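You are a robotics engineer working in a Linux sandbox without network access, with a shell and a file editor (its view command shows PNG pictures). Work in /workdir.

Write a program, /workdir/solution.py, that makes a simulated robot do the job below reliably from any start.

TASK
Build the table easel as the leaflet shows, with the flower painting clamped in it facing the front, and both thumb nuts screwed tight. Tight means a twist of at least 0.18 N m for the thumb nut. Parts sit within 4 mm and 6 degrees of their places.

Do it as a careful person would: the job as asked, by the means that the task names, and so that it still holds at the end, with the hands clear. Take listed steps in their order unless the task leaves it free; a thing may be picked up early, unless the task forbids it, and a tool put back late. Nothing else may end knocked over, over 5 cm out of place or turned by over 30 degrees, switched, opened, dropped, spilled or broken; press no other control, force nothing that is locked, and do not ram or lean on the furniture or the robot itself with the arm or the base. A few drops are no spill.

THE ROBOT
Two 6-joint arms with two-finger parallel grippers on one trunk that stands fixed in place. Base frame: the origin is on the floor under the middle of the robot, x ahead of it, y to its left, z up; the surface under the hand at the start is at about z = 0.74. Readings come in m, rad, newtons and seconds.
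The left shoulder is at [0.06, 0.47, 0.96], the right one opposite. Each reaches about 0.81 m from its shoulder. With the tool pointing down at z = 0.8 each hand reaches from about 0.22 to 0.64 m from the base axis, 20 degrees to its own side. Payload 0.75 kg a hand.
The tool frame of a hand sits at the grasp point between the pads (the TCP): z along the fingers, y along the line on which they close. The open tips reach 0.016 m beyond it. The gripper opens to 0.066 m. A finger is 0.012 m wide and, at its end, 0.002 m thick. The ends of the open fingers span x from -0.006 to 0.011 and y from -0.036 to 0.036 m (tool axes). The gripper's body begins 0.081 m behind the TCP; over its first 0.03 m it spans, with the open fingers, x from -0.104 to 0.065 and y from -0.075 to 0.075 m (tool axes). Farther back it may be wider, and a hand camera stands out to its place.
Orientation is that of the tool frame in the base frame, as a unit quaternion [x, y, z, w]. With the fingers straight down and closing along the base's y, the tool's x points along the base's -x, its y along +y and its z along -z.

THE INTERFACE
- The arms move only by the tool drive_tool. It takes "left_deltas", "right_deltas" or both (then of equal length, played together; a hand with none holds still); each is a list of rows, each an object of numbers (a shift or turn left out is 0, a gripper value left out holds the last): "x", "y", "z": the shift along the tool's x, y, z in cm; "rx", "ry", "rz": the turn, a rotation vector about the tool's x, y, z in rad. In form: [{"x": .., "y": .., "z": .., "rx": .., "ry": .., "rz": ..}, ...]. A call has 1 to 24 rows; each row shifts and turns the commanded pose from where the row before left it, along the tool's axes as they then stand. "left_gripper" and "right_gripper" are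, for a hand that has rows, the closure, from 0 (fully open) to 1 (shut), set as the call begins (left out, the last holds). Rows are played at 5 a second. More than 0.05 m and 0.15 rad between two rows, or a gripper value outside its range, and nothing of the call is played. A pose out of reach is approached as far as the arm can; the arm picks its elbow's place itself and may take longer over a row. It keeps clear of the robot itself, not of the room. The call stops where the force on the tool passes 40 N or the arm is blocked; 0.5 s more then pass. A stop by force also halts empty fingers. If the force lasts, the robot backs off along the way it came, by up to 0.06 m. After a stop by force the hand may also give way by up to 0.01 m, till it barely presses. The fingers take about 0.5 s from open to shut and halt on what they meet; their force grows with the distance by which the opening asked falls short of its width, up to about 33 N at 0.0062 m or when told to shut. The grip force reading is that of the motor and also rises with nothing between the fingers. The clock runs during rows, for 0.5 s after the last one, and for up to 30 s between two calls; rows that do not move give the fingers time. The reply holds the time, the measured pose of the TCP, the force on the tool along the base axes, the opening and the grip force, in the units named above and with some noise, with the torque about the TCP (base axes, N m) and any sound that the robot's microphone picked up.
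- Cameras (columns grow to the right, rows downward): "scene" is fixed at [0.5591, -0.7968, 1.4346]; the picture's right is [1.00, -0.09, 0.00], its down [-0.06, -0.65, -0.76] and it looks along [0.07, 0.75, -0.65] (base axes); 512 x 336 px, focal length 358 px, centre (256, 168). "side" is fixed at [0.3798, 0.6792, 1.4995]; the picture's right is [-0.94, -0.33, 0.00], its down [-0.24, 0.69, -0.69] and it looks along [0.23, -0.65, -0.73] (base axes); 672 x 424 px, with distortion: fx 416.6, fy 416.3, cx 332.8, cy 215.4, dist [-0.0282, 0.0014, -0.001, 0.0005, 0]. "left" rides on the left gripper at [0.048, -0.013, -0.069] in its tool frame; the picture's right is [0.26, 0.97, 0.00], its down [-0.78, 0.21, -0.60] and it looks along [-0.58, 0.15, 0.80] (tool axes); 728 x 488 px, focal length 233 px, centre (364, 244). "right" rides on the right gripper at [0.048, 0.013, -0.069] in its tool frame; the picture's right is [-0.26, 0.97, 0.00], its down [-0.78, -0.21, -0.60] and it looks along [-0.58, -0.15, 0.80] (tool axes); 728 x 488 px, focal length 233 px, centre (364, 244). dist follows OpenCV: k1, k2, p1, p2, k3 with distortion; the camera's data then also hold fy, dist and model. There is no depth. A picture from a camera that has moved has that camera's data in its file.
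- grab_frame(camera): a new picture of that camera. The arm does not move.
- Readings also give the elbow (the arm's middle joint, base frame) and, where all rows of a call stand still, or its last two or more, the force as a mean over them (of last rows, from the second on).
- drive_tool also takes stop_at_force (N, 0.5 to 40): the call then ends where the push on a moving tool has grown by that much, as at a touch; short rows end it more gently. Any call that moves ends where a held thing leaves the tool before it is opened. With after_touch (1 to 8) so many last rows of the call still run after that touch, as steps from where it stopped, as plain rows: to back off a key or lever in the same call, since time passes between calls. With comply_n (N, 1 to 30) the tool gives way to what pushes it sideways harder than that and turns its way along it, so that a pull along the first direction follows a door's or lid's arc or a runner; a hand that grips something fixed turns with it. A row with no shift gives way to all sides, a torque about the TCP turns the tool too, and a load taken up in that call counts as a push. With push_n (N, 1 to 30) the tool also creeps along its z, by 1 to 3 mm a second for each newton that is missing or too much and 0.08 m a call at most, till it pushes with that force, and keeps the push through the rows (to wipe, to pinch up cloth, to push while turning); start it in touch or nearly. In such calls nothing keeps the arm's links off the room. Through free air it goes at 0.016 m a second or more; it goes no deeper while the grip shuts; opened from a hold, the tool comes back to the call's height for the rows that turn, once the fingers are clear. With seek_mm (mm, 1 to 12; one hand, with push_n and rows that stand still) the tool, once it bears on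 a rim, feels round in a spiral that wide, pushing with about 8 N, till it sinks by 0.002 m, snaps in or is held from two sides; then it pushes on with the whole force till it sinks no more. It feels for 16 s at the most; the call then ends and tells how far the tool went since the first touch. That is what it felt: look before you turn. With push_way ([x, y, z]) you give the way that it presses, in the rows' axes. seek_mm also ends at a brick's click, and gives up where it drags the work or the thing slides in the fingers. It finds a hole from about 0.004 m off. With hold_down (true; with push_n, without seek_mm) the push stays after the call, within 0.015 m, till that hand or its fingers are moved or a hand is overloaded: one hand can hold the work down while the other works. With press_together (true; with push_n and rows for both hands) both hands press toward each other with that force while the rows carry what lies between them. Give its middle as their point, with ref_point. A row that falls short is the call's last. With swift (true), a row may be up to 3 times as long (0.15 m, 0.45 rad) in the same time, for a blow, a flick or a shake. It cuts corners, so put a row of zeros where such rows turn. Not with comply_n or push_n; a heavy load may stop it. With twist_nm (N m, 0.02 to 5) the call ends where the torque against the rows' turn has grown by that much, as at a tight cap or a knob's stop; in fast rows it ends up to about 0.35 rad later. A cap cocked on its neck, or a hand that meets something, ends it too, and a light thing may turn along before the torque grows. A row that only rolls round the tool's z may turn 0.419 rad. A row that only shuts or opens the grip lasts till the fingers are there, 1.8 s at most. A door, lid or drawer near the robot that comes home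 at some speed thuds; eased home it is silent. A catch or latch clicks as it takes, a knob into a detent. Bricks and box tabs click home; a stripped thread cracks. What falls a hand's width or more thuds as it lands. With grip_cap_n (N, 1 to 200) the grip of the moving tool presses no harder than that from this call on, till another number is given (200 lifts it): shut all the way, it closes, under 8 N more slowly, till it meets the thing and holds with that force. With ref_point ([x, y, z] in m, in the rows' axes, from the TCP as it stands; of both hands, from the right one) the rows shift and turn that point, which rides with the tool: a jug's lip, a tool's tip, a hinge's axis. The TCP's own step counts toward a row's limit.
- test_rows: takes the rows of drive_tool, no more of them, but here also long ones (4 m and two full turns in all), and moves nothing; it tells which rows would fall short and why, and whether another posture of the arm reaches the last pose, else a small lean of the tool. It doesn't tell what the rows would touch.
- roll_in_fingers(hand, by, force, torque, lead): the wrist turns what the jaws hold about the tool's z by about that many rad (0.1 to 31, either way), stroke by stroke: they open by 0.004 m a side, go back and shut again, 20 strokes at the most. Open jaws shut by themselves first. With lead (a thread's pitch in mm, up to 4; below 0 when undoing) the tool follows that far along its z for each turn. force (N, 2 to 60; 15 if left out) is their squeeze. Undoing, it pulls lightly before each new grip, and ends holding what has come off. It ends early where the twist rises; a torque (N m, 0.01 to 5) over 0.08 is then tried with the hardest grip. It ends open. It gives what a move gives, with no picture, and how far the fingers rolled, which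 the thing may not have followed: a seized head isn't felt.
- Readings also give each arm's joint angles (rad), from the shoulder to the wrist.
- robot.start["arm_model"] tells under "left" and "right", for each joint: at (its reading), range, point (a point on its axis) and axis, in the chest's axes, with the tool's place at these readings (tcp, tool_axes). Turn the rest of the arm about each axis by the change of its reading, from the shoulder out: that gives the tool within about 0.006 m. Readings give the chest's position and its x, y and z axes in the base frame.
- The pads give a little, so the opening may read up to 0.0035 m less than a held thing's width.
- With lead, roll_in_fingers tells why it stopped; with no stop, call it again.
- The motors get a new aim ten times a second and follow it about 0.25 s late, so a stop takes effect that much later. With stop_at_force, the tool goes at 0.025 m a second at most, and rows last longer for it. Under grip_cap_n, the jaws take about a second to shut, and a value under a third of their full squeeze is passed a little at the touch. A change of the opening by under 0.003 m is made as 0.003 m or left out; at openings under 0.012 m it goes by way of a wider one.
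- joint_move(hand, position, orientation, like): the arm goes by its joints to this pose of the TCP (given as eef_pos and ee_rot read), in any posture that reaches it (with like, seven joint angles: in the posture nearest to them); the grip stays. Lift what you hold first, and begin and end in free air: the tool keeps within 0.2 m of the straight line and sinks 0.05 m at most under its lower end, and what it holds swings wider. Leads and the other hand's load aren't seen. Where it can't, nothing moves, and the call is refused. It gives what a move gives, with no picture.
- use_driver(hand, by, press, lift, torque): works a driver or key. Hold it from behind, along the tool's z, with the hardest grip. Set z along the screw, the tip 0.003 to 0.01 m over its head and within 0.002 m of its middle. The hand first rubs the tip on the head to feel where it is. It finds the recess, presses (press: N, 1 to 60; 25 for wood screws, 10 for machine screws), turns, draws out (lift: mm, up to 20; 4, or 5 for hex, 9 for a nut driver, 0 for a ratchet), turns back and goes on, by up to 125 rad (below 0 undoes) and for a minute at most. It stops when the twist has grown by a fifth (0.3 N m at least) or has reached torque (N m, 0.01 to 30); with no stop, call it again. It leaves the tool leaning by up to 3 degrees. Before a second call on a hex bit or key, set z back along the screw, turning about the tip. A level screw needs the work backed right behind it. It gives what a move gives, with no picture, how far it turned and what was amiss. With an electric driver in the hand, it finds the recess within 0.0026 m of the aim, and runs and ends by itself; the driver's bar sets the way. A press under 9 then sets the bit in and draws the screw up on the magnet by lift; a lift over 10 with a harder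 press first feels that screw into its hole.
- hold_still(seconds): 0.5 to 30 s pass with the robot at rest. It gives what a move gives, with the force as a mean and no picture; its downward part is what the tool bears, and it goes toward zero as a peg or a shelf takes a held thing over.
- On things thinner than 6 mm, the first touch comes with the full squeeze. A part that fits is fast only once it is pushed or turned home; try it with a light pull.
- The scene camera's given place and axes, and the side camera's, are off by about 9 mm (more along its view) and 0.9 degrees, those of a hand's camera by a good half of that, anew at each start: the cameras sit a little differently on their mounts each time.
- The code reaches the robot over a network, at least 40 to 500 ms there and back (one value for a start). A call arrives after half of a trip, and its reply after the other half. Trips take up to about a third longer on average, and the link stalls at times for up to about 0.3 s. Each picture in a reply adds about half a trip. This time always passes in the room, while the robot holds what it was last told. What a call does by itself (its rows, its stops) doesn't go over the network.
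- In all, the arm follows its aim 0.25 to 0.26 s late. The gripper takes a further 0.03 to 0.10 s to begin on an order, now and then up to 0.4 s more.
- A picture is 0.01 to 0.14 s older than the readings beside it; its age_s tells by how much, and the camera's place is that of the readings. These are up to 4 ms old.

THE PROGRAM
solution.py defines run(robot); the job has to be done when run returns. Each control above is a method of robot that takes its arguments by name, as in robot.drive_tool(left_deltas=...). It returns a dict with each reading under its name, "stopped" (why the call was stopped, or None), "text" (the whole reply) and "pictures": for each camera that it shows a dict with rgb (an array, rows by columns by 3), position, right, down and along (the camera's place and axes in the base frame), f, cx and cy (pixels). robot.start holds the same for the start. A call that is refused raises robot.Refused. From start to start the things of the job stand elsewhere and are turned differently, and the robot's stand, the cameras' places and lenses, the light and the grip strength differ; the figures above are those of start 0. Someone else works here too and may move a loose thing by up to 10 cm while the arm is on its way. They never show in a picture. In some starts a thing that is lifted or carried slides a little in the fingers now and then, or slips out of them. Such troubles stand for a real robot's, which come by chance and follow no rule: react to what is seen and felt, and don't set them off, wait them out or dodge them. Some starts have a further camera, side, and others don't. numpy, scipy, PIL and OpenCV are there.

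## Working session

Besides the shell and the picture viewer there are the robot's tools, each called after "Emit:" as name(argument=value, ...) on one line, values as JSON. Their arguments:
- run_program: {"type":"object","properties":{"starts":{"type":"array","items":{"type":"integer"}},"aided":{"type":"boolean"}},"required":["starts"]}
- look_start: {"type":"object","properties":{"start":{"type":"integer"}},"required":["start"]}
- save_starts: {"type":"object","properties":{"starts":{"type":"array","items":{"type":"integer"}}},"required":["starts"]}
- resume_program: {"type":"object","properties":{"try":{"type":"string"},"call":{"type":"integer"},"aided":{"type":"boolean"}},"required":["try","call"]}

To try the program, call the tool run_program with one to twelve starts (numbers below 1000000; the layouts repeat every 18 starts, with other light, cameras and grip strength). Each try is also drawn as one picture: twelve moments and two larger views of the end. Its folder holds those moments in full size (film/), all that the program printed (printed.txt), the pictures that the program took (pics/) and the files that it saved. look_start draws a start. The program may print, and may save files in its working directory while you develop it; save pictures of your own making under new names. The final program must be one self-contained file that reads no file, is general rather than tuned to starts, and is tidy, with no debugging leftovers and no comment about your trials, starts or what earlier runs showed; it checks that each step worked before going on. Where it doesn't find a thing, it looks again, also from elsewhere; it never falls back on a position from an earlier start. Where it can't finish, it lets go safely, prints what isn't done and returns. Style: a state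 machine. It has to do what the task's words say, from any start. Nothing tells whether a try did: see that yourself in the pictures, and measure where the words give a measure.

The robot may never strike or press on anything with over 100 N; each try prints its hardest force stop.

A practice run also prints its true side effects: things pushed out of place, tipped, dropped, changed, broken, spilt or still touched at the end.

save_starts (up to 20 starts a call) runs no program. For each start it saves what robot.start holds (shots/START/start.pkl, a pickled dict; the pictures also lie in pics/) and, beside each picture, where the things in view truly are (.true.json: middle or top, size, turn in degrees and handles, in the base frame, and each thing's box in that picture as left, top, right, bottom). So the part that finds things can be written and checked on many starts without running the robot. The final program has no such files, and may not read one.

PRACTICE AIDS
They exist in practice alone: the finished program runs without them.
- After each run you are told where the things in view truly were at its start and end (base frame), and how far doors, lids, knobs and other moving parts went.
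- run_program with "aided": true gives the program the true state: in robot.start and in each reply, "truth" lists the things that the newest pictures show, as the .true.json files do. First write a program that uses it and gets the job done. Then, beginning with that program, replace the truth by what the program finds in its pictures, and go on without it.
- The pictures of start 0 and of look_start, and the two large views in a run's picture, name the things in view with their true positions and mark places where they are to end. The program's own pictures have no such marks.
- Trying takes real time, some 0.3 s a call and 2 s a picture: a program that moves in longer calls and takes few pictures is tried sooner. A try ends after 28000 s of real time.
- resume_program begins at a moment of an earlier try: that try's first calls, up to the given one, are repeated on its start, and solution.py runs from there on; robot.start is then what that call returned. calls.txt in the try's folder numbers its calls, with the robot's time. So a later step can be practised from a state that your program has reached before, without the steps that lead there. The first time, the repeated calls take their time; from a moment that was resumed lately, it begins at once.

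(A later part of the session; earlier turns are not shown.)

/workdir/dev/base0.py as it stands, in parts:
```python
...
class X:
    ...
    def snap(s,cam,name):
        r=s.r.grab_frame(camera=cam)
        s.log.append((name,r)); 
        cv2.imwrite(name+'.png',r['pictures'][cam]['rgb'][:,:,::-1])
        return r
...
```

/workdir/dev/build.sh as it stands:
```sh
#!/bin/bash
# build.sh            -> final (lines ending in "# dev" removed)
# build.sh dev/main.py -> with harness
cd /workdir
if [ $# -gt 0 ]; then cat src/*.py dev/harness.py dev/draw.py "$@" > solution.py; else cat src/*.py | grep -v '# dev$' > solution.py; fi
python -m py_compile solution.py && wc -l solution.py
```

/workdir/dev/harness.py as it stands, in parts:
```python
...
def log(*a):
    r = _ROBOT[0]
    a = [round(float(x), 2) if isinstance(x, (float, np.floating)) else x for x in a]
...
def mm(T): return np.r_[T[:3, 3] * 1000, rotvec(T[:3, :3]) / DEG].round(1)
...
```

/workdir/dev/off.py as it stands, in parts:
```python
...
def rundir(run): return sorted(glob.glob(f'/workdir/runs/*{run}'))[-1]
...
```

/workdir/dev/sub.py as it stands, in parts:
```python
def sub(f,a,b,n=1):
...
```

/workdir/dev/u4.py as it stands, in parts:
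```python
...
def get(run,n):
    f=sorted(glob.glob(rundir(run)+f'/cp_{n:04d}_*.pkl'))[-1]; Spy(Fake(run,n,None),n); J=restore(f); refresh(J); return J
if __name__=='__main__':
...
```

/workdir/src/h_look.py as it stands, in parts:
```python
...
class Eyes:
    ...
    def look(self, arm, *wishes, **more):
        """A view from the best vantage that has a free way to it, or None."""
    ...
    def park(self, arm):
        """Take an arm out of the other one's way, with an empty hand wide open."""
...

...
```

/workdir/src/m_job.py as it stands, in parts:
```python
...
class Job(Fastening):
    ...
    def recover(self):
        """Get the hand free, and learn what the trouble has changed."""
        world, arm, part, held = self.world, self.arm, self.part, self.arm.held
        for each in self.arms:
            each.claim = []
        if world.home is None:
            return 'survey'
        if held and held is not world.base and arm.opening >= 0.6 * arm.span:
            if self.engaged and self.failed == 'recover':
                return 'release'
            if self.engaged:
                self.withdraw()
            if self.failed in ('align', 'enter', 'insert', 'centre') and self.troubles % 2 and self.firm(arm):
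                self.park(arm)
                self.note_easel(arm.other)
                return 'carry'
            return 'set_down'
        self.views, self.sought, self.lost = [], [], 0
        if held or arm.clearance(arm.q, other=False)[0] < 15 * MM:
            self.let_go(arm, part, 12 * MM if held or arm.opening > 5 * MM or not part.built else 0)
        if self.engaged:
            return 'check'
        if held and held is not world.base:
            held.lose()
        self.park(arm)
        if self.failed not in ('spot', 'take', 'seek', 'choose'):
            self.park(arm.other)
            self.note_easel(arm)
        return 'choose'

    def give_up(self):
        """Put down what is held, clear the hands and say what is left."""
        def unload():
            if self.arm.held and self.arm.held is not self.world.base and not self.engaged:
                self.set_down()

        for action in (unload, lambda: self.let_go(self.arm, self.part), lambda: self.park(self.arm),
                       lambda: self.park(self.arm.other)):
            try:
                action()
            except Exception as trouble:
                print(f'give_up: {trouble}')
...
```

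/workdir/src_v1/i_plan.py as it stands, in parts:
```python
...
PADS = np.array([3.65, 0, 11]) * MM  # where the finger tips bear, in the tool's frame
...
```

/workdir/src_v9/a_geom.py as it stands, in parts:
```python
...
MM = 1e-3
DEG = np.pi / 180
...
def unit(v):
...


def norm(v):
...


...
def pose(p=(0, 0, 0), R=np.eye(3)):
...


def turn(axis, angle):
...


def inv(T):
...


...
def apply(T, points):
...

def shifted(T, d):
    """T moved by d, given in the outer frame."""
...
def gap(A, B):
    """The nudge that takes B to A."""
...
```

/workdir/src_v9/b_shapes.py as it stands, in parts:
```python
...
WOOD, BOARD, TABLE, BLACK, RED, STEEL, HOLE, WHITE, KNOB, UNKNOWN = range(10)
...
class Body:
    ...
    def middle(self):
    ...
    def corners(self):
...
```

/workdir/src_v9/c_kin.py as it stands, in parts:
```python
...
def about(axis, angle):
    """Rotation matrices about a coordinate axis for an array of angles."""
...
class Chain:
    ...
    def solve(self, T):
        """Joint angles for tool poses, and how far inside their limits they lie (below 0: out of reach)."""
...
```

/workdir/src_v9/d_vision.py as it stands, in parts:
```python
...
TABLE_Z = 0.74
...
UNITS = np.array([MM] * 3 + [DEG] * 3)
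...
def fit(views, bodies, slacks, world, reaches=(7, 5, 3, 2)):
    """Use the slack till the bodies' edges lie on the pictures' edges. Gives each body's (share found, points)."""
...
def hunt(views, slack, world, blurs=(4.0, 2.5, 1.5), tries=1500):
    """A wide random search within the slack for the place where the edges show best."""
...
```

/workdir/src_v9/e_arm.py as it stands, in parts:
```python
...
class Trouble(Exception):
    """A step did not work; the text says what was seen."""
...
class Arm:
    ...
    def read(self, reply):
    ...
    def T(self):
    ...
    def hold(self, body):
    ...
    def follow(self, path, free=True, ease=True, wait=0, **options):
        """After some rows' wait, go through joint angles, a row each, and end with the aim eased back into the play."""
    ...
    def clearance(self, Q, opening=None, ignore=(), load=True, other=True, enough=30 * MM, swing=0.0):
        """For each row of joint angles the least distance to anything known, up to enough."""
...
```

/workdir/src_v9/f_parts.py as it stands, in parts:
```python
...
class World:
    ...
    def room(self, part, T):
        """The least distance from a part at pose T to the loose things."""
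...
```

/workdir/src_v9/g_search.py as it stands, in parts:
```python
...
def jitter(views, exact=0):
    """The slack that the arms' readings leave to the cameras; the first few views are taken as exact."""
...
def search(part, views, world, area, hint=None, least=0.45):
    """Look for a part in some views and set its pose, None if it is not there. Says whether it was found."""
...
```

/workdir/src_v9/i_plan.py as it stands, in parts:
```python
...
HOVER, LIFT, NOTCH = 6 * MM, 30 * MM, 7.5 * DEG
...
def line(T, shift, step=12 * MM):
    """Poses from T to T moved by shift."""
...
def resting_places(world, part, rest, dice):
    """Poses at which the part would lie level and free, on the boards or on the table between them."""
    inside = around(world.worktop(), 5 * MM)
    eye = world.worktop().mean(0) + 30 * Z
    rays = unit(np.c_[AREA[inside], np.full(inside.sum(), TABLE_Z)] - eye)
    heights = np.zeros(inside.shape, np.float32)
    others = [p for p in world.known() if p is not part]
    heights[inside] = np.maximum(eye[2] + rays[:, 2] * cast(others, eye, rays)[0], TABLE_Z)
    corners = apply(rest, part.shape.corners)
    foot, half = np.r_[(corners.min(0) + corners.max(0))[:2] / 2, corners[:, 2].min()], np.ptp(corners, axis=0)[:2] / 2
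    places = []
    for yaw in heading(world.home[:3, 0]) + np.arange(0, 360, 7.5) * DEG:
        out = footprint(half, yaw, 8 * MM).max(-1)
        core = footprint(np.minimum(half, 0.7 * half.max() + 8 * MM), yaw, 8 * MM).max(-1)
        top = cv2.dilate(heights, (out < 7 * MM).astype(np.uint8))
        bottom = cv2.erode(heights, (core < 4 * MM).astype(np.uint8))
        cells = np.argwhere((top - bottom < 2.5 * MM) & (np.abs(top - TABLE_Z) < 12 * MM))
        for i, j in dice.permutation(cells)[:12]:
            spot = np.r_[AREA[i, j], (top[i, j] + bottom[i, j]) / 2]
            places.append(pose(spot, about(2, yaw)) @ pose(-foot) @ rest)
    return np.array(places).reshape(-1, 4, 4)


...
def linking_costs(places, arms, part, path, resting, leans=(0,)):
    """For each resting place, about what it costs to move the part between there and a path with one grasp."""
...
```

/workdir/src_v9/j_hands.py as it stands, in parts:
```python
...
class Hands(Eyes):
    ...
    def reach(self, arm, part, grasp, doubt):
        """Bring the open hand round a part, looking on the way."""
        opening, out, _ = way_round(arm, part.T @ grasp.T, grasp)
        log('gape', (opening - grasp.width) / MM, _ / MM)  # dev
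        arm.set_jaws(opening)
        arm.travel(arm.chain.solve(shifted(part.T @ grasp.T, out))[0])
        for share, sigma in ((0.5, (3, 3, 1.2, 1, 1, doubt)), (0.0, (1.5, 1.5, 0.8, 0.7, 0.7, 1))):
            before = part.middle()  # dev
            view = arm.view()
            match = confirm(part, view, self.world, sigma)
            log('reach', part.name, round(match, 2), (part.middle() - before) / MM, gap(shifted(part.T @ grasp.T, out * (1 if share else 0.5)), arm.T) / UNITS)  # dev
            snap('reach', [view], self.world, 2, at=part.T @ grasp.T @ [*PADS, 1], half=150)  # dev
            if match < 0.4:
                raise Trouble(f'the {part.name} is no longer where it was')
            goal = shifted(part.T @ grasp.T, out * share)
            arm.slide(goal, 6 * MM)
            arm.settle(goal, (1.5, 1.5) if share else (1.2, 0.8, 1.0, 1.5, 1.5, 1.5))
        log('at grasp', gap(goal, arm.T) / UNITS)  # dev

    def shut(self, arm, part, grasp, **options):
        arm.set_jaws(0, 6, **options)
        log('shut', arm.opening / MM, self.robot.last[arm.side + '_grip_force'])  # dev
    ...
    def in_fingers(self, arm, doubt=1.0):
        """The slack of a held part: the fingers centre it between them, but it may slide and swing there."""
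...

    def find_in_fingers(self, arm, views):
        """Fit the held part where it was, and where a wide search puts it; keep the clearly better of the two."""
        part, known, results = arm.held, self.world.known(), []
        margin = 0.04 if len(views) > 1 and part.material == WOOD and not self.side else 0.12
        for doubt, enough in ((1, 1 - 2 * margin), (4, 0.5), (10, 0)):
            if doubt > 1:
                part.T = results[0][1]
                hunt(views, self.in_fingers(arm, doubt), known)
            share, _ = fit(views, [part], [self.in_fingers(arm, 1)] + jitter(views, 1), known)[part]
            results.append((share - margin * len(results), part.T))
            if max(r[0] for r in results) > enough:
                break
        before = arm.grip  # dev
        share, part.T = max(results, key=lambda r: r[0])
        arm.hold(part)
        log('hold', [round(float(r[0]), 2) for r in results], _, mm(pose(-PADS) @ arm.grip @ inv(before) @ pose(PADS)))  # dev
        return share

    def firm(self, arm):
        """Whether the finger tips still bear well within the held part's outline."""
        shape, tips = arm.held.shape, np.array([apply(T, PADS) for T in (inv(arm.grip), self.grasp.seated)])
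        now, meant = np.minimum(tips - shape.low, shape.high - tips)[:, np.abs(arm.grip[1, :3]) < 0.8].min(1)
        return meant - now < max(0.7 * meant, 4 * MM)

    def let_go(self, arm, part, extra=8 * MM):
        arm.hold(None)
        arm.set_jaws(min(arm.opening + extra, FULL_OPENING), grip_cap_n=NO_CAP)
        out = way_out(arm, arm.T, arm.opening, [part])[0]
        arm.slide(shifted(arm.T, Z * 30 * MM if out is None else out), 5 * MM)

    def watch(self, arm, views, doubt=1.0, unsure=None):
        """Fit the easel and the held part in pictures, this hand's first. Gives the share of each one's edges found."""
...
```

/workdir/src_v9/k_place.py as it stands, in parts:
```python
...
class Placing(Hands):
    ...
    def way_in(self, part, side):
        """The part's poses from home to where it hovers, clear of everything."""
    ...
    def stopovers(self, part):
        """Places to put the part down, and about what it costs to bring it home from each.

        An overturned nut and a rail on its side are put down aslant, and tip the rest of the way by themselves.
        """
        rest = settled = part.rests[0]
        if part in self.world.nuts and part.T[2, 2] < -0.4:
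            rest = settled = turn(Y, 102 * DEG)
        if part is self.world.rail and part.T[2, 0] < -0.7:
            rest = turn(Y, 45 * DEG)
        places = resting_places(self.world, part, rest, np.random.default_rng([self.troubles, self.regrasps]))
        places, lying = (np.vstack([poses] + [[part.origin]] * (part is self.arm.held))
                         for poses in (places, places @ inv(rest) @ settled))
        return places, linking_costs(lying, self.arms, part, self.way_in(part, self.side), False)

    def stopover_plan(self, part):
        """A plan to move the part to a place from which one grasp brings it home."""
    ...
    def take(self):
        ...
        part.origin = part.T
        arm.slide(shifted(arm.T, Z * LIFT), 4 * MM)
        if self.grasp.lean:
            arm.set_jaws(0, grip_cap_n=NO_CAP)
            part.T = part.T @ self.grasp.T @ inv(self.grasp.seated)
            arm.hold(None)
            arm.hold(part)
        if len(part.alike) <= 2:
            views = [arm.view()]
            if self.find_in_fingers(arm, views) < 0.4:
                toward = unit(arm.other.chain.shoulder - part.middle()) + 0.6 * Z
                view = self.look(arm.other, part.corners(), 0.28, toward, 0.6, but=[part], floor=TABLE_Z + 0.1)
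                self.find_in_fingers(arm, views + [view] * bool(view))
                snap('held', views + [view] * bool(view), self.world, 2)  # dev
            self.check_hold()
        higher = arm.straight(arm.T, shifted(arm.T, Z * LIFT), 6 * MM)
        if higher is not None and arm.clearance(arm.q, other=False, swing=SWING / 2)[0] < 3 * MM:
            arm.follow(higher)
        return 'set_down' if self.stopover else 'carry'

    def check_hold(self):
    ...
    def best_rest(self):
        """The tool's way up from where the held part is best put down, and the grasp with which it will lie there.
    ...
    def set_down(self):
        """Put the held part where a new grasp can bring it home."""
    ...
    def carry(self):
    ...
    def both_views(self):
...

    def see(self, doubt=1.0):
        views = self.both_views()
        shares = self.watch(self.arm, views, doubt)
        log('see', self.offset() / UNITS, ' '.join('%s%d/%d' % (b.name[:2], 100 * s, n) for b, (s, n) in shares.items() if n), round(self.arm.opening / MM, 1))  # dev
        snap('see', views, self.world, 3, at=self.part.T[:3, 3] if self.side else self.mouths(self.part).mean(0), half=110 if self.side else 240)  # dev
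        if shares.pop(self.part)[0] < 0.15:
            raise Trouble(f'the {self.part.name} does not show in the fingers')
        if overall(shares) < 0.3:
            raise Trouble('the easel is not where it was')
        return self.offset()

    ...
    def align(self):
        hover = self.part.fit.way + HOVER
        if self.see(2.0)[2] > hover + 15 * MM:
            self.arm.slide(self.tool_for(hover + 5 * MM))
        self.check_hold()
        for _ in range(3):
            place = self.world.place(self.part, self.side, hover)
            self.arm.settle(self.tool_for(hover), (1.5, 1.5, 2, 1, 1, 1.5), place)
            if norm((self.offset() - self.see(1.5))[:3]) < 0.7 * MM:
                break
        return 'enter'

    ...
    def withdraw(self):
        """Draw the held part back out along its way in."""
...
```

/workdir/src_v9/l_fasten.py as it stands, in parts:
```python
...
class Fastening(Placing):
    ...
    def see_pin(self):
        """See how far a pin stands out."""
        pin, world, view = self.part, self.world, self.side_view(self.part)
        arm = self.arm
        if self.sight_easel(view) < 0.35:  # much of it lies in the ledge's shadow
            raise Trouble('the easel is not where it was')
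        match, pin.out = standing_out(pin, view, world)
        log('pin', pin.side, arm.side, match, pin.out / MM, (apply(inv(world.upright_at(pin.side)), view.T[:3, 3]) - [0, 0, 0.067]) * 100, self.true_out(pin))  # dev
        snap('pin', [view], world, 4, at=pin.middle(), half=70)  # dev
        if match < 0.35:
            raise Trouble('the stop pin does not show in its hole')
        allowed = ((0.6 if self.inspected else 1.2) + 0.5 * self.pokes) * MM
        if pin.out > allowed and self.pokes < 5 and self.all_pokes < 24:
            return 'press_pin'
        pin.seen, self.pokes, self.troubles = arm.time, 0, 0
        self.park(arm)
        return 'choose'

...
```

```bash
cd /workdir; cat src/c_kin.py; sed -n 1,140p src/g_search.py | head -0; grep -n "^def \|^class " src/g_search.py src/d_vision.py; sed -n '/^def hunt/,/^def /p' src/*.py
```

```text
# ---------------------------------------------------------------- an arm's kinematics

def about(axis, angle):
    """Rotation matrices about a coordinate axis for an array of angles."""
    i, j = (axis + 1) % 3, (axis + 2) % 3
    R = np.zeros(np.shape(angle) + (3, 3))
    R[..., axis, axis] = 1
    R[..., i, i] = R[..., j, j] = np.cos(angle)
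    R[..., j, i] = np.sin(angle)
    R[..., i, j] = -np.sin(angle)
    return R


class Chain:
    """Waist, shoulder, elbow, forearm roll, wrist pitch and wrist roll, as the robot's arm model gives them."""

    USED = [0, 1, 3, 4, 5, 6]

    def __init__(self, model, chest):
        at, limits, point, axis = (np.array(model[k])[self.USED] for k in ('at', 'range', 'point', 'axis'))
        tool = np.array(model['tool_axes']).T
        upper, fore = point[2] - point[1], point[4] - point[2]
        self.shoulder = point[1] + chest
        self.upper, self.fore, self.hand = norm(upper), norm(fore), norm(model['tcp'] - point[4])
        self.sign = np.sign([axis[0, 2], 1, 1, axis[3] @ fore, 1, axis[5] @ tool[:, 2]])
        self.low, self.high = np.sort(limits * self.sign[:, None]).T + np.outer([1, -1], [5, 1.5, 2, 9, 6, 7]) * DEG
        self.low[2], self.low[4] = 0.5, 12 * DEG
        self.crook = np.arctan2(upper[:2] @ unit(fore[:2]), upper[2]) - at[1]
        self.flange = np.eye(3)
        self.flange = np.round(self.tool(at * self.sign)[:3, :3].T @ tool)

    def joints(self, q):
        """The places of the elbow and the wrist, and the forearm's axes."""
        waist = about(2, q[..., 0])
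        forearm = waist @ about(1, q[..., 1] + q[..., 2])
        elbow = self.shoulder + self.upper * (waist @ about(1, q[..., 1] + self.crook))[..., 2]
        return elbow, elbow + self.fore * forearm[..., 2], forearm

    def tool(self, q):
        _, wrist, forearm = self.joints(q)
        T = np.zeros(q.shape[:-1] + (4, 4))
        T[..., :3, :3] = forearm @ about(2, q[..., 3]) @ about(1, q[..., 4]) @ about(2, q[..., 5]) @ self.flange
        T[..., :3, 3], T[..., 3, 3] = wrist + self.hand * T[..., :3, 2], 1
        return T

    def jacobian(self, q, point):
        """How a point that rides on the tool shifts and turns with each joint."""
        elbow, wrist, forearm = self.joints(q)
        axes = np.array([Z, forearm[:, 1], forearm[:, 1], forearm[:, 2], forearm @ about(2, q[3])[:, 1],
                         self.tool(q)[:3, 2]])
        centres = np.array([self.shoulder, self.shoulder, elbow, wrist, wrist, wrist])
        return np.vstack([np.cross(axes, point - centres).T, axes.T])

    def solve(self, T):
        """Joint angles for tool poses, and how far inside their limits they lie (below 0: out of reach)."""
        w = T[..., :3, 3] - self.hand * T[..., :3, 2] - self.shoulder
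        span = np.linalg.norm(w, axis=-1)
        cosine = (span ** 2 - self.upper ** 2 - self.fore ** 2) / (2 * self.upper * self.fore)
        bend = np.arccos(np.clip(cosine, -1, 1))
        lean = np.arctan2(np.hypot(w[..., 0], w[..., 1]), w[..., 2])
        lean = lean - np.arctan2(self.fore * np.sin(bend), self.upper + self.fore * np.cos(bend))
        waist = np.arctan2(w[..., 1], w[..., 0])
        R = about(1, -lean - bend) @ about(2, -waist) @ T[..., :3, :3] @ self.flange.T
        q = np.stack([waist, lean - self.crook, bend + self.crook, np.arctan2(R[..., 1, 2], R[..., 0, 2]),
                      np.arccos(np.clip(R[..., 2, 2], -1, 1)), np.arctan2(R[..., 2, 1], -R[..., 2, 0])], axis=-1)
        return q, np.minimum(q - self.low, self.high - q).min(-1)
src/g_search.py:9:def likeness(colours, material):
src/g_search.py:26:def cover(view, solids, grow=3):
src/g_search.py:36:def visible(view, points, bodies, slack=1 * MM):
src/g_search.py:44:def plan_view(views, material, z, bodies):
src/g_search.py:58:def footprint(half, yaw, rim):
src/g_search.py:64:def around(points, margin):
src/g_search.py:71:def guesses(part, rest, views, world, area):
src/g_search.py:109:def jitter(views, exact=0):
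src/g_search.py:114:def refit(part, views, world, sigma, wide=False, exact=0):
src/g_search.py:124:def filled(part, views, world):
src/g_search.py:138:def confirm(part, view, world, sigma):
src/g_search.py:155:def spilt(part, views, world):
src/g_search.py:167:def bored(part, spots, along, views, world):
src/g_search.py:178:def holed(nut, height, views, world):
src/g_search.py:193:def judge(part, views, world, sigma=(5, 5, 3, 3, 3, 4)):
src/g_search.py:217:def search(part, views, world, area, hint=None, least=0.45):
src/g_search.py:243:def blind_spot(views, area, likely):
src/g_search.py:256:def painted(painting, face, views, world):
src/g_search.py:271:def standing_out(pin, view, world):
src/g_search.py:289:def shown(view, part, world):
src/g_search.py:297:def white_balance(views):
src/g_search.py:311:def fit_mount(arm, views):
src/g_search.py:327:def calibrate(arms, mounts, sightings, base):
src/d_vision.py:10:def camera_pose(picture):
src/d_vision.py:15:class View:
src/d_vision.py:45:def sample(image, pixels):
src/d_vision.py:50:def cast(bodies, origin, rays):
src/d_vision.py:64:class Outline:
src/d_vision.py:125:class Slack:
src/d_vision.py:151:def fit(views, bodies, slacks, world, reaches=(7, 5, 3, 2)):
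src/d_vision.py:178:def put(things, poses):
src/d_vision.py:183:def overall(shares):
src/d_vision.py:187:def hunt(views, slack, world, blurs=(4.0, 2.5, 1.5), tries=1500):
def hunt(views, slack, world, blurs=(4.0, 2.5, 1.5), tries=1500):
    """A wide random search within the slack for the place where the edges show best."""
    dice, spread = np.random.default_rng(0), 1.0
    for blur in blurs:
        outlines = [o for o in (Outline(v, b, world, 5.0, 50) for v in views for b in slack.members) if len(o) > 2]
        xs = slack.x + dice.normal(size=(tries, 6)) * slack.sigma * spread * np.linspace(0, 1.3, tries)[:, None] ** 0.4
        turns, score = Rotation.from_rotvec(xs[:, 3:]).as_matrix(), np.zeros(tries)
        for o in outlines:
            local = apply(inv(slack.now()) @ o.body.T, o.points)
            pixels = o.view.project(apply(slack.frame, local @ turns.transpose(0, 2, 1) + xs[:, None, :3]))[0]
            image, step = cv2.GaussianBlur(o.view.image, (0, 0), blur), o.normal * blur
            response = np.sum((sample(image, pixels + step) - sample(image, pixels - step)) * o.change, axis=2)
            score += np.clip(response / (0.45 * np.sum(o.change ** 2, axis=1)), -0.3, 1).sum(1)
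        count = sum(map(len, outlines))
        slack.move(xs[np.argmax(score / (count + 1) - 0.004 * np.sum((xs / slack.sigma) ** 2, axis=1))])
        spread *= 0.4
    return score.max() / (count + 5)


# ---------------------------------------------------------------- the arms

class Trouble(Exception):
    """A step did not work; the text says what was seen."""


def finger_shape(side):
```

```bash
cd /workdir; cat dev/off.py; cat dev/u51.py; cat dev/harness.py | head -80; grep -h "at grasp" runs/069*/log.txt | python -c "
import sys,re,numpy as np
v=np.array([[float(x) for x in re.search(r'at grasp \[(.*)\]',l).group(1).split()] for l in sys.stdin]); print(len(v), np.sort(np.linalg.norm(v[:,:3],axis=1))[-12:])"; sed -n '/^class Slack/,/^def put/p' src/d_vision.py
```

```text
"""Offline: load src + harness; replies(run) ; replay(run, checkpoint)"""
import sys,pickle,glob,json,time,os
sys.path.insert(0,'/workdir/dev')
from sheet import sheet
from plot import plot
OFFLINE=True
for _f in sorted(glob.glob('/workdir/src/*.py'))+['/workdir/dev/harness.py','/workdir/dev/draw.py']:
    exec(compile(open(_f).read(),_f,'exec'),globals())
def rundir(run): return sorted(glob.glob(f'/workdir/runs/*{run}'))[-1]
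def replies(run):
    out={}
    with open(rundir(run)+'/replies.pkl','rb') as f:
        while True:
            try: n,name,kw,r=pickle.load(f)
            except (EOFError,pickle.UnpicklingError): return out
            out[n]=(name,kw,r)
def decode(r):
    r=dict(r)
    if r.get('pictures'): r['pictures']={c:dict(p,rgb=cv2.imdecode(p['rgb'],1)) for c,p in r['pictures'].items()}
    return r
class Done(BaseException): pass
class Fake:
    class Refused(Exception): pass
    def __init__(s,run,n=None,until=None):
        s.R=replies(run);s.n=min(s.R) if n is None else n;s.start=decode(s.R[min(s.R)][2]);s.until=until or max(s.R)
    def __getattr__(s,name):
        def call(**kw):
            s.n+=1
            if s.n>s.until: raise Done(f'end {s.n}')
            if s.R[s.n][0]!=name: raise Done(f'diverged at {s.n}: {name} vs {s.R[s.n][0]}')
            return decode(s.R[s.n][2])
        return call
def load_cp(run,name,until=None):
    p=sorted(glob.glob(rundir(run)+f'/cp_*{name}*.pkl'))[-1];n=int(os.path.basename(p)[3:7])
    Spy(Fake(run,n,until),n);return restore(p)
def truth_of(start):
    T={}
    for f in glob.glob(f'/workdir/shots/{start%18}/pics/*.true.json'):
        for t in json.load(open(f))['things']: T[(t['name'],tuple(t['centre']))]=t
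    return list(T.values())
exec(open('/workdir/dev/u4.py').read().split("if __name__")[0])
J=get('067_start375',107); w=J.world
print(J.state, J.lost, J.failed)
for a in J.arms: print(a.side,(a.q/DEG).round(),mm(a.T),a.clearance(a.q)/MM,a.opening,a.held,a.claim, a.mount[:3,3])
spot=np.array([0.49,-0.33,0.76]); arm=J.nearest(spot)
back = unit((arm.chain.shoulder - spot) * [1, 1, 0])
V=list(islice(J.vantages(arm,square(spot,0.07),0.2,Z+0.6*back,0.3,floor=TABLE_Z+0.1),3))
print(len(V),[arm.route(q) is not None for q in V])
for p in w.known(): print(p.name, mm(p.T))


# ================================================================ DEV HARNESS (not part of the final program)
import pickle, time, os, sys, traceback, io
np.set_printoptions(precision=1, suppress=True, linewidth=170)
_LOG = open('log.txt', 'a') if not globals().get('OFFLINE') else sys.stdout
_ROBOT = [None]
def log(*a):
    r = _ROBOT[0]
    a = [round(float(x), 2) if isinstance(x, (float, np.floating)) else x for x in a]
    print('[%d]' % (r.count if r else 0), *a, file=_LOG, flush=True)
def mm(T): return np.r_[T[:3, 3] * 1000, rotvec(T[:3, :3]) / DEG].round(1)
class Spy:
    def __init__(s, robot, count=0):
        s.robot, s.start, s.Refused, s.count, s.last = robot, robot.start, robot.Refused, count, robot.start
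        s.out = open('replies.pkl', 'wb') if not globals().get('OFFLINE') else None
        s.store('start', {}, robot.start); _ROBOT[0] = s; s.truth = robot.start.get('truth')
    def store(s, name, kw, r):
        s.key = _key(r)
        if s.out is None: return
        r = dict(r)
        if r.get('pictures'):
            r['pictures'] = {c: dict(p, rgb=cv2.imencode('.png', p['rgb'], [cv2.IMWRITE_PNG_COMPRESSION, 1])[1]) for c, p in r['pictures'].items()}
        pickle.dump((s.count, name, kw, r), s.out); s.out.flush()
    def __getattr__(s, name):
        f = getattr(s.robot, name)
        def call(**kw):
            r = f(**kw); s.count += 1; s.store(name, kw, r)
            if 'truth' in r: s.truth = r['truth']
            if 'time_s' in r: s.last = r
            if r.get('stopped') or any('out of reach' in k for k in r): log('STOP', name, r.get('stopped') or [k for k in r if 'out of reach' in k])
            if any('sound' in k or 'hear' in k or 'microphone' in k for k in r): log('SOUND', {k: v for k, v in r.items() if 'sound' in k or 'hear' in k or 'microphone' in k})
            return r
        return call
_SHAPES = {k: v for k, v in list(globals().items()) if isinstance(v, Shape)}
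class _P(pickle.Pickler):
    def persistent_id(s, o):
        if isinstance(o, Spy): return ('robot',)
        if isinstance(o, Shape):
            for k, v in _SHAPES.items():
                if v is o: return ('shape', k)
            for k, v in FINGERS.items():
                if v is o: return ('finger', k)
        if isinstance(o, type) and globals().get(o.__name__) is o and o.__module__ == Body.__module__: return ('class', o.__name__)
class _U(pickle.Unpickler):
    def persistent_load(s, k):
        return _ROBOT[0] if k[0] == 'robot' else FINGERS[k[1]] if k[0] == 'finger' else globals()[k[1]]
def _key(r):
    return 'left_eef_pos' in r and '_'.join('%d' % round(1e4 * v) for v in [r['time_s'] / 1000, *r['left_eef_pos'], *r['right_eef_pos']])
def checkpoint(obj, name):
    if globals().get('OFFLINE'): return
    if not _ROBOT[0].key: _ROBOT[0].hold_still(seconds=0.5)
    with open('cp_%04d_%s@%s.pkl' % (_ROBOT[0].count, name, _ROBOT[0].key), 'wb') as f: _P(f).dump(obj)
def resumed(robot):
    """(spy, state or None)"""
    import glob
    if robot.start.get('time_s') == 0: return Spy(robot), None
    vec = lambda k: np.array(k.split('_'), float) * [3, 1, 1, 1, 1, 1, 1]
    found = glob.glob('/workdir/runs/*/cp_*@*.pkl')
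    d = {f: round(norm(vec(f.split('@')[1][:-4]) - vec(_key(robot.start)))) for f in found}
    f = min(found, key=lambda f: (d[f], os.path.dirname(f), os.path.getmtime(f)))
    assert d[f] < 40, ('no checkpoint for this moment', f, d[f])
    spy = Spy(robot, int(os.path.basename(f)[3:7])); log('resumed', f, d[f])
    return spy, restore(f)
def snap(name, views, world, scale=1, cols=2, at=None, half=100, **kw):
    ims = []
    for v in views:
        crop = None
        if at is not None:
            c = np.clip(v.project(at[:3])[0], half, v.size - half); crop = (c[0] - half, c[1] - half, c[0] + half, c[1] + half)
        ims.append(draw(v, world.known(), scale, crop=crop, **kw))
    if not ims: return
    h = min(i.shape[0] for i in ims)
    cv2.imwrite('%04d_%s.jpg' % (_ROBOT[0].count, name), np.hstack([i[:h] for i in ims]))
def restore(path):
    with open(path, 'rb') as f: return _U(f).load()
_view = Arm.view
def _numbered(s):
    v = _view(s); v.n = _ROBOT[0].count; return v
Arm.view = _numbered
119 [0.96953597 0.98994949 0.98994949 1.00498756 1.0198039  1.02469508
 1.06301458 1.06301458 1.52315462 2.41867732 2.9        7.71297608]
class Slack:
    """Bodies or views that may move as one, by about sigma (mm, degrees) along and about the axes of a frame.

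    The anchor is where the first of them is expected; without one, that is where it stands.
    """

    def __init__(self, members, sigma, frame=None, anchor=None):
        self.members, self.sigma = members, np.repeat(sigma, 6 // len(sigma)) * UNITS
        frame = members[0].T if frame is None else frame
        self.frame = frame if anchor is None else anchor @ inv(members[0].T) @ frame
        self.x = gap(inv(self.frame) @ frame, np.eye(4))

    def now(self):
        return self.frame @ pose(self.x[:3], rot(self.x[3:]))

    def move(self, x):
        before, self.x = inv(self.now()), x
        step = self.now() @ before
        for member in self.members:
            member.T = tidy(step @ member.T)

    def slopes(self, places, gradients):
        axes = self.frame[:3, :3]
        return np.c_[gradients @ axes, np.cross(places - apply(self.frame, self.x[:3]), gradients) @ axes]


def fit(views, bodies, slacks, world, reaches=(7, 5, 3, 2)):
    """Use the slack till the bodies' edges lie on the pictures' edges. Gives each body's (share found, points)."""
    prior = np.concatenate([s.sigma for s in slacks]) ** -2.0
    for reach in reaches:
        outlines = [o for o in (Outline(v, b, world) for v in views for b in bodies) if len(o) > 2]
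        for o in outlines:
            o.match(reach)
        for _ in range(4):
            x = np.concatenate([s.x for s in slacks])
            H, g = np.diag(prior), prior * x
            for o in outlines:
                r, places, gradients = o.misfit()
                sides = [(o.body in s.members) - (o.view in s.members) for s in slacks]
                J = np.hstack([side * s.slopes(places, gradients) if side else np.zeros((len(r), 6))
                               for side, s in zip(sides, slacks)])
                weighted = J.T * (o.strength / (1 + (r / (0.25 * reach)) ** 2))
                H, g = H + weighted @ J, g + weighted @ r
            for s, new in zip(slacks, (x - np.linalg.solve(H, g)).reshape(-1, 6)):
                s.move(new)
    spread = np.linalg.inv(H)
    for k, s in enumerate(slacks):
        s.spread = spread[6 * k:6 * k + 6, 6 * k:6 * k + 6]
    hits = {b: np.concatenate([[]] + [(np.abs(o.misfit()[0]) < 1) & (o.strength > 0) for o in outlines if o.body is b])
            for b in bodies}
    return {b: (h.sum() / (len(h) + 3), len(h)) for b, h in hits.items()}


def put(things, poses):
```

```bash
cd /workdir; python - <<'E'
import re,glob,collections
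S=collections.defaultdict(list)
for f in glob.glob('runs/06[89]*/log.txt'):
    on=None
    for l in open(f):
        m=re.search(r'== align(\d+)',l)
        if m: on=int(m.group(1))
        m=re.search(r'\] see \[.*\] (.*) [\d.]+$',l)
        if m and on is not None:
            k={0:'up',1:'up',2:'st',3:'st',4:'le',5:'pa',6:'cl',7:'he',8:'th',9:'th'}[on]
            v=[int(x[2:].split('/')[0]) for x in m.group(1).split() if x.startswith(k)]
            S[k].append((v[-1] if v else -1,f[5:-8])); on=None
for k,v in S.items(): print(k,len(v),sorted(v)[:6])
E
sed -n '/^def search/,/^def blind/p;/^def judge/,/^def search/p;/^def guesses/,/^def jitter/p' src/g_search.py
```

```text
up 25 [(55, '069_start0'), (65, '069_start0'), (68, '069_start364'), (71, '069_start125'), (71, '069_start363'), (73, '069_start104')]
st 22 [(35, '069_start364'), (53, '069_start122'), (54, '069_start0'), (55, '069_start310'), (56, '069_start104'), (56, '069_start375')]
le 11 [(62, '069_start0'), (65, '069_start363'), (67, '069_start375'), (69, '069_start125'), (72, '069_start310'), (72, '069_start373')]
pa 13 [(11, '069_start363'), (33, '069_start0'), (56, '069_start363'), (58, '069_start373'), (60, '069_start360'), (71, '069_start107')]
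cl 10 [(61, '069_start360'), (71, '069_start373'), (74, '069_start107'), (78, '069_start125'), (78, '069_start310'), (78, '069_start375')]
he 10 [(59, '069_start122'), (63, '069_start373'), (65, '069_start310'), (72, '069_start364'), (73, '069_start125'), (76, '069_start360')]
def guesses(part, rest, views, world, area):
    """Groups of poses (xy, turn) in which the part's footprint fills a patch of its colour, the likeliest first."""
    own = np.vstack([apply(rest, s.corners) for s in part.shape.solids if s.material == part.material])
    lowest, half = apply(rest, part.shape.corners)[:, 2].min(), np.ptp(own, axis=0)[:2] / 2
    offset = (apply(rest, (part.shape.low + part.shape.high) / 2) - (own.min(0) + own.max(0)) / 2)[:2]
    height = 6 * MM + max((own[:, 2].min() + 2 * own[:, 2].max()) / 3, own[:, 2].max() - 10 * MM) - lowest
    heights = [8 * MM] if part.material == BOARD else [height, height / 2] if height > 60 * MM else [height]
    others, small = [p for p in world.known() if p is not part], half.max() < 20 * MM
    plan = np.min([plan_view(views, part.material, TABLE_Z + h, others) for h in heights], axis=0)
    if small:  # it may lie on the bare table and not on a board
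        plan = np.maximum(plan, plan_view(views, part.material, TABLE_Z + height - 7 * MM, others))
    if small and part.origin is not None:  # it may have fallen onto the base's plate
        others[0] = Body('beam', BEAM, world.base.T)
        on_plate = plan_view(views, part.material, TABLE_Z + height + 14 * MM, others)
        plan = np.where(around(world.base.corners(), 1 * MM), on_plate, plan)
    rim = np.clip(0.6 * half.min(), 5 * MM, 12 * MM)
    yaws = [0] if small else np.arange(0, np.pi, 4 * DEG)
    scores = []
    for yaw in yaws:
        out = footprint(half, yaw, rim)
        inside, ring = out.max(-1) <= 0, (out.max(-1) > CELL) & (out.max(-1) < rim + CELL)
        ends = ring & (out[..., half.argmax()] > CELL)
        full, beyond = (cv2.filter2D(plan, -1, kernel.astype(np.float32), borderType=cv2.BORDER_CONSTANT) for kernel in
                        (inside / inside.sum(), 0.5 * ring / ring.sum() + 0.15 * ends / max(ends.sum(), 1)))
        scores.append(np.where(full > 0.05, full - beyond, -1))
    score, which = np.where(area, np.max(scores, axis=0), -1), np.argmax(scores, axis=0)
    turns = np.arange(part.halves) * np.pi if not small else np.arange(1 if abs(rest[2, 2]) > 0.9 else 8) * np.pi / 4
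    places = []
    for _ in range(5 if len(turns) > 2 else 8):
        cell = np.unravel_index(score.argmax(), score.shape)
        if score[cell] < 0.25:
            break
        places.append([(AREA[cell] + about(2, yaw)[:2, :2] @ offset, about(2, yaw) @ rest[:3, :3])
                       for yaw in yaws[which[cell]] + np.array(turns)])
        score[np.linalg.norm(AREA - AREA[cell], axis=-1) < max(25 * MM, 0.3 * half.max())] = -1
    return places


def jitter(views, exact=0):
def judge(part, views, world, sigma=(5, 5, 3, 3, 3, 4)):
    """Fit a part that is about in place in the nearest views. Gives from 0 to 1 how well it then matches them."""
    close = list(islice((v for v in sorted(views, key=lambda v: norm(v.T[:3, 3] - part.middle()))
                         if shown(v, part, world) > 0.5), 3))
    if not close:
        return 0.0
    share = refit(part, close, world, sigma, wide=True) * min(1, 0.3 + filled(part, close, world))
    if part.material == RED and share > 0.3:
        share *= 1 - 0.7 * spilt(part, close, world)
    if part in world.nuts and share > 0.3:
        below, above = (holed(part, height, close, world) for height in (0, 17))
        if above or below is False:
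            part.T = part.T @ pose(Z * 17 * MM) @ OVERTURNED
            share = refit(part, close, world, sigma) * min(1, 0.3 + filled(part, close, world))
        share += 0.15 * bool(below or above)
    if part in world.uprights:
        low, high = (bored(part, [(-7.1, 0, z), (7.1, 0, z)], Z, close, world) for z in (67, 232 - 67))
        share *= 0.5 + 0.5 * ramp(low - high, -0.3, 0.3)
    if part is world.rail:
        holes = list(product([0], (-SPAN, SPAN), (-0.1, 14.1)))
        share *= 0.7 + 0.3 * ramp(bored(part, holes, Y, close, world), 0.1, 0.3)
    return 0.0 if part not in world.boards and world.overlaps(part) else share


def search(part, views, world, area, hint=None, least=0.45):
def search(part, views, world, area, hint=None, least=0.45):
    """Look for a part in some views and set its pose, None if it is not there. Says whether it was found."""
    results = [(0.0, 0.0, None)]

    def weigh(odd, *sigma):
        results.append((judge(part, views, world, *sigma) - odd, odd, part.T))
        results.sort(key=lambda r: -r[0])

    if hint is not None:
        part.T = hint
        weigh(-0.35 if part in world.boards else -0.05, (3, 3, 2, 2, 2, 2))
    for rest in part.rests:
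        part.T = None
        for group in guesses(part, rest, views, world, area) if results[0][0] < 0.8 else ():
            for xy, R in group if results[0][0] < 0.88 else ():
                world.lay(part, xy, R)
                weigh(0.15 * (part in world.nuts and rest is not part.rests[0]))
    for worth, odd, part.T in results[:2] if results[0][0] < 0.88 else ():
        if part.T is not None and part not in world.boards:
            weigh(odd + 0.05, (4, 4, 3, 12, 12, 4))
    part.worth = results[0][0]  # dev
    part.hunches = [T[:3, 3] for worth, _, T in results if worth > 0.25]
    part.T = results[0][2] if results[0][0] > least else None
    return part.T is not None


def blind_spot(views, area, likely):
```

```bash
cd /workdir; rm -rf src_v9b; cp -r src src_v9b; cat > /tmp/p1.py <<'E'
exec(open('/workdir/dev/sub.py').read())
sub('j_hands.py', """        log('at grasp', gap(goal, arm.T) / UNITS)  # dev
""", """        log('at grasp', gap(goal, arm.T) / UNITS)  # dev
        if norm(gap(goal, arm.T)[:3]) > (4 + self.troubles) * MM:
            raise Trouble(f'the hand does not get round the {part.name}')
""")
sub('j_hands.py', """        \"\"\"Fit the held part where it was, and where a wide search puts it; keep the clearly better of the two.\"\"\"
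        part, known, results = arm.held, self.world.known(), []
        margin = 0.04 if len(views) > 1 and part.material == WOOD and not self.side else 0.12
        for doubt, enough in ((1, 1 - 2 * margin), (4, 0.5), (10, 0)):
            if doubt > 1:
                part.T = results[0][1]
                hunt(views, self.in_fingers(arm, doubt), known)
            share, _ = fit(views, [part], [self.in_fingers(arm, 1)] + jitter(views, 1), known)[part]
            results.append((share - margin * len(results), part.T))
            if max(r[0] for r in results) > enough:
                break
""", """        \"\"\"Fit the held part where it was, and where wider and wider searches put it, if that is clearly better.\"\"\"
        part, known, results, pads = arm.held, self.world.known(), [], arm.T @ pose(PADS)
        margin = 0.04 if len(views) > 1 and part.material == WOOD and not self.side else 0.12
        searches = [(1, 0, 0, 1 - 2 * margin), (4, 0, margin, 0.5), (10, 0, 2 * margin, 0.5)]
        searches += [(6, swivel, 0.25, 0.5) for swivel in swivels]
        for doubt, swivel, penalty, enough in searches:
            if doubt > 1:
                part.T = pads @ turn(Y, swivel * DEG) @ inv(pads) @ results[0][1]
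                hunt(views, self.in_fingers(arm, doubt), known)
            share, _ = fit(views, [part], [self.in_fingers(arm, 1)] + jitter(views, 1), known)[part]
            results.append((share - penalty, part.T))
            if max(r[0] for r in results) > enough:
                break
""")
sub('j_hands.py', "def find_in_fingers(self, arm, views):", "def find_in_fingers(self, arm, views, swivels=()):")
sub('j_hands.py', """    def firm(self, arm):
""", """    def examine(self, arm):
        \"\"\"Find a held part that may have swivelled far, with the other hand's camera on the whole of it.\"\"\"
        part = arm.held
        toward = unit(arm.other.chain.shoulder - part.middle()) + 0.6 * Z
        view = self.look(arm.other, part.corners(), 0.28, toward, 0.6, but=[part], floor=TABLE_Z + 0.1)
        views = [arm.view()] + [view] * bool(view)
        self.find_in_fingers(arm, views, (20, -20, 40, -40, 60, -60))
        snap('held', views, self.world, 2)  # dev

    def firm(self, arm):
""")
sub('k_place.py', """            views = [arm.view()]
            if self.find_in_fingers(arm, views) < 0.4:
                toward = unit(arm.other.chain.shoulder - part.middle()) + 0.6 * Z
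                view = self.look(arm.other, part.corners(), 0.28, toward, 0.6, but=[part], floor=TABLE_Z + 0.1)
                self.find_in_fingers(arm, views + [view] * bool(view))
                snap('held', views + [view] * bool(view), self.world, 2)  # dev
            self.check_hold()
""", """            if self.find_in_fingers(arm, [arm.view()]) < 0.4:
                self.examine(arm)
            self.check_hold()
""")
sub('k_place.py', "def see(self, doubt=1.0):", "def see(self, doubt=1.0, least=0.15):")
sub('k_place.py', "if shares.pop(self.part)[0] < 0.15:", "if shares.pop(self.part)[0] < least:")
sub('k_place.py', """        if self.see(2.0)[2] > hover + 15 * MM:
""", """        if self.see(2.0, 0.42 if len(self.part.alike) <= 2 and self.troubles < 4 else 0.15)[2] > hover + 15 * MM:
""")
sub('k_place.py', """        An overturned nut and a rail on its side are put down aslant, and tip the rest of the way by themselves.
        \"\"\"
        rest = settled = part.rests[0]
        if part in self.world.nuts and part.T[2, 2] < -0.4:
            rest = settled = turn(Y, 102 * DEG)
        if part is self.world.rail and part.T[2, 0] < -0.7:
            rest = turn(Y, 45 * DEG)
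        places = resting_places(self.world, part, rest, np.random.default_rng([self.troubles, self.regrasps]))
        places, lying = (np.vstack([poses] + [[part.origin]] * (part is self.arm.held))
                         for poses in (places, places @ inv(rest) @ settled))
        return places, linking_costs(lying, self.arms, part, self.way_in(part, self.side), False)
""", """        An overturned nut and a bar on its side are put down aslant, and tip the rest of the way by themselves.
        \"\"\"
        world, held, dice = self.world, part is self.arm.held, np.random.default_rng([self.troubles, self.regrasps])
        rests, settled = part.rests[:1], part.rests[0]
        if part in world.nuts and part.T[2, 2] < -0.4:
            settled = turn(Y, 102 * DEG)
            rests = [settled]
        if part is world.rail and part.T[2, 0] < -0.7:
            rests = [turn(Y, 45 * DEG)]
        if part in world.uprights and abs(self.arm.grip[1, 0] if held else part.T[2, 1]) > 0.7:
            rests = [settled @ turn(Z, angle * DEG) for angle in (45, -45)]
        found = [resting_places(world, part, rest, dice) for rest in rests]
        places = np.vstack(found + [[part.origin]] * held)
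        lying = np.vstack([poses @ inv(rest) @ settled for poses, rest in zip(found, rests)] + [[part.origin]] * held)
        return places, linking_costs(lying, self.arms, part, self.way_in(part, self.side), False)
""")
sub('i_plan.py', """    return np.array(places).reshape(-1, 4, 4)
""", """    for x, yaw, along in product(range(0, 81, 10), (90, -90), (2, 12, 22)) if part in world.uprights else ():
        across_ribs = pose(np.array([x, 10, 16]) * MM, about(2, yaw * DEG)) @ pose(X * along * MM - foot) @ rest
        if world.room(part, shifted(world.boards[0].T @ across_ribs, Z * 6 * MM)) > 5 * MM:
            places.append(world.boards[0].T @ across_ribs)
    return np.array(places).reshape(-1, 4, 4)
""")
sub('m_job.py', """            if self.engaged:
                self.withdraw()
            if self.failed in ('align', 'enter', 'insert', 'centre') and self.troubles % 2 and self.firm(arm):
""", """            if self.engaged:
                self.withdraw()
            if len(held.alike) <= 2 and self.failed not in ('take', 'recover'):
                self.examine(arm)
            if self.failed in ('align', 'enter', 'insert', 'centre') and self.troubles % 2 and self.firm(arm):
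""")
sub('m_job.py', """        def unload():
            if self.arm.held and self.arm.held is not self.world.base and not self.engaged:
                self.set_down()

        for action in (unload, lambda: self.let_go(self.arm, self.part), lambda: self.park(self.arm),
                       lambda: self.park(self.arm.other)):
            try:
                action()
""", """        arm = self.arm

        def laden():
            return arm.held and arm.held is not self.world.base and not self.engaged

        for action in (lambda: laden() and self.set_down(), lambda: laden() and self.lower(arm),
                       lambda: self.let_go(arm, self.part), lambda: self.park(arm), lambda: self.park(arm.other)):
            try:
                action()
""")
sub('j_hands.py', """    def let_go(self, arm, part, extra=8 * MM):
""", """    def lower(self, arm):
        \"\"\"Bring what the hand holds straight down, as near as can be to what lies under it.\"\"\"
        Q, margin = arm.chain.solve(line(arm.T, Z * (TABLE_Z - arm.held.corners()[:, 2].min()), 5 * MM))
        arm.follow(Q[:1 + np.cumprod((margin[1:] > 0) & (arm.clearance(Q[1:]) > 0)).sum()], False)

    def let_go(self, arm, part, extra=8 * MM):
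""")
E
python /tmp/p1.py; grep -n "self.reach(" src/*.py; cat dev/sub.py; cat > dev/u53.py <<'E'
exec(open('/workdir/dev/u4.py').read().split("if __name__")[0])
np.set_printoptions(precision=2,suppress=True,linewidth=200)
J=get('069_start344',204); part=[u for u in J.world.uprights if not u.built][0]; arm=J.right
t=time.process_time()
places,onward=J.stopovers(part); print(len(places), np.sort(onward)[:10])
c,b=J.stopover_plan(part); print(c, b and (b[0].side,b[1].lean,apply(b[1].T,PADS)/MM,(part.T@part.alike[b[2]]@b[1].T)[:3,:3].T), time.process_time()-t)
arm,J.grasp,pick,_=b; part.T=part.T@part.alike[pick]; J.arm,J.part=arm,part
part.origin=part.T; part.T=shifted(part.T,Z*LIFT); T=part.T@J.grasp.seated
arm.reading=arm.chain.solve(T)[0]-arm.offset; arm.opening=14*MM; arm.hold(part)
tools,held=J.best_rest(); print(mm(tools[0]@inv(held.T)), tools[0][:3,:3].T)
E
python dev/u53.py
```

```text
src/k_place.py:92:        self.reach(arm, part, self.grasp, 2)
src/m_job.py:135:        self.reach(arm, base, self.grasp, 1)
def sub(f,a,b,n=1):
    f='/workdir/src/'+f if '/' not in f else f
    s=open(f).read(); assert s.count(a)>=1,(f,a); open(f,'w').write(s.replace(a,b) if n==0 else s.replace(a,b,n))
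252 [0.17 0.17 0.17 0.17 0.17 0.17 0.17 0.17 0.17 0.17]
14.875310344730762 ('right', -4, array([  0.,   0., 170.]), array([[ 0.03,  0.97,  0.24],
       [ 0.99, -0.05,  0.09],
       [ 0.1 ,  0.23, -0.97]])) 58.710203281000005
[204] rest [ 544.  -336.3  767.6  -38.2  100.6   98.6] 0.17 21.58 0.0
[204] rest [ 534.7 -325.7  767.7  -38.2  100.6   98.6] 0.17 28.24 0.0
[204] rest [ 535.3 -315.8  767.7  -38.2  100.6   98.6] 0.17 28.24 0.0
[204] rest [ 534.1 -335.7  767.6  -38.2  100.6   98.6] 0.17 28.24 0.0
[204] rest [ 544.7 -326.4  767.7  -38.2  100.6   98.6] 0.17 21.58 0.0
[204] rest [ 544.  -336.3  767.6  -38.2  100.6   98.6] 0.17 21.58 0.0
[204] rest [ 534.7 -325.7  767.7  -38.2  100.6   98.6] 0.17 28.24 0.0
[204] rest [ 535.3 -315.8  767.7  -38.2  100.6   98.6] 0.17 28.24 0.0
[204] rest [ 534.1 -335.7  767.6  -38.2  100.6   98.6] 0.17 28.24 0.0
[204] rest [ 544.7 -326.4  767.7  -38.2  100.6   98.6] 0.17 21.58 0.0
[204] rest [ 554.  -337.   767.7  -38.2  100.6   98.6] 0.17 20.55 0.0
[204] rest [ 554.  -337.   767.7  -38.2  100.6   98.6] 0.17 20.55 0.0
[ 554.  -337.   767.7  -85.9  -32.7  -38.1] [[-0.24 -0.95  0.18]
 [-0.7   0.05 -0.71]
 [ 0.67 -0.3  -0.68]]
```

```bash
cd /workdir; cat > dev/u54.py <<'E'
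exec(open('/workdir/dev/u4.py').read().split("if __name__")[0])
for run,n in (('069_start0',552),('069_start363',493)):
    f=sorted(glob.glob(rundir(run)+f'/cp_{n:04d}_*.pkl'))
    J=get(run,n)
    try:
        J.state=J.carry()
    except BaseException as e: print('carry',repr(e)); continue
    views=J.both_views(); J.watch(J.arm,views,2.0) if 0 else None
    t=time.process_time()
    J.find_in_fingers(J.arm,views,(20,-20,40,-40,60,-60)); print(time.process_time()-t, J.firm(J.arm))
    os.chdir('/tmp'); snap('x'+run,views,J.world,1); os.chdir('/workdir')
E
ls runs/069_start363 | grep carry5; python dev/u54.py; dev/build.sh dev/main.py; echo "6 choose3" > dev/stop.txt
```

```text
cp_0493_carry5@12267_6625_3594_8964_3818_-3849_10413.pkl
cp_0510_carry5@13004_3753_3977_10440_4890_-562_8710.pkl
cp_0563_carry5@14935_4863_3751_8781_3813_-3851_10411.pkl
[553] glance 0.72 [0.7 0.2 0.5]
[553] carry 1.82 0 [-37.3  19.7  93.1 -41.4  21.5  58.8]
[553] raised 4
[562] hold [0.13, 0.68] 232 [ 1.2 -0.1  0.4 -6.5 14.3  1. ]
0.6002104540000026 True
[494] glance 0.79 [-1.6  2.8 -1.2]
[494] carry 1.45 0 [ -36.    20.7  100.1 -101.1   19.6  -64. ]
[494] raised 3
[503] hold [0.1, 0.17, -0.11, 0.07, 0.31, -0.06, -0.25, -0.08, -0.25] 0 [ -4.5   0.4  -1.4   6.1 -21.   -0.1]
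2.313842066999996 False
2912 solution.py
```

Emit:
resume_program(try="069_start344", call=199, aided=true)

```text
start 344: the program ran to its end; ended at 883 s after 181 calls; force stops 0; side effects: none; picture: runs/070_start344/film.png
truly, at the start (base frame, m): easel upright middle [0.551, -0.224, 0.763], turned 176.0 degrees; stop pin middle [0.433, -0.296, 0.757], turned -103.0 degrees; easel upright middle [0.615, -0.228, 0.763], turned 176.0 degrees; stop pin middle [0.44, -0.35, 0.765], turned 61.0 degrees; easel ledge middle [0.487, 0.348, 0.761], turned -94.0 degrees; flower painting middle [0.682, 0.336, 0.808], turned -94.0 degrees; canvas clamp middle [0.568, 0.343, 0.757], turned -94.0 degrees; head rail middle [0.634, 0.339, 0.755], turned -94.0 degrees; thumb nut middle [0.463, -0.251, 0.756], turned -36.0 degrees; thumb nut middle [0.475, -0.312, 0.756], turned 86.0 degrees; upright board middle [0.543, -0.223, 0.754], turned -94.0 degrees; easel base middle [0.594, 0.045, 0.765], turned -90.0 degrees
truly, at the end (base frame, m): easel upright middle [0.536, 0.106, 0.875], turned -68.0 degrees; stop pin middle [0.433, -0.296, 0.757], turned -103.0 degrees; easel upright middle [0.581, -0.005, 0.875], turned 112.0 degrees; stop pin middle [0.53, 0.104, 0.815], turned 113.0 degrees; easel ledge middle [0.487, 0.348, 0.761], turned -94.0 degrees; flower painting middle [0.682, 0.336, 0.808], turned -94.0 degrees; canvas clamp middle [0.568, 0.343, 0.757], turned -94.0 degrees; head rail middle [0.634, 0.339, 0.755], turned -94.0 degrees; thumb nut middle [0.463, -0.251, 0.756], turned -36.0 degrees; thumb nut middle [0.475, -0.312, 0.756], turned 86.0 degrees; rail board middle [0.578, 0.342, 0.754], turned -94.0 degrees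; upright board middle [0.543, -0.223, 0.754], turned -94.0 degrees
```

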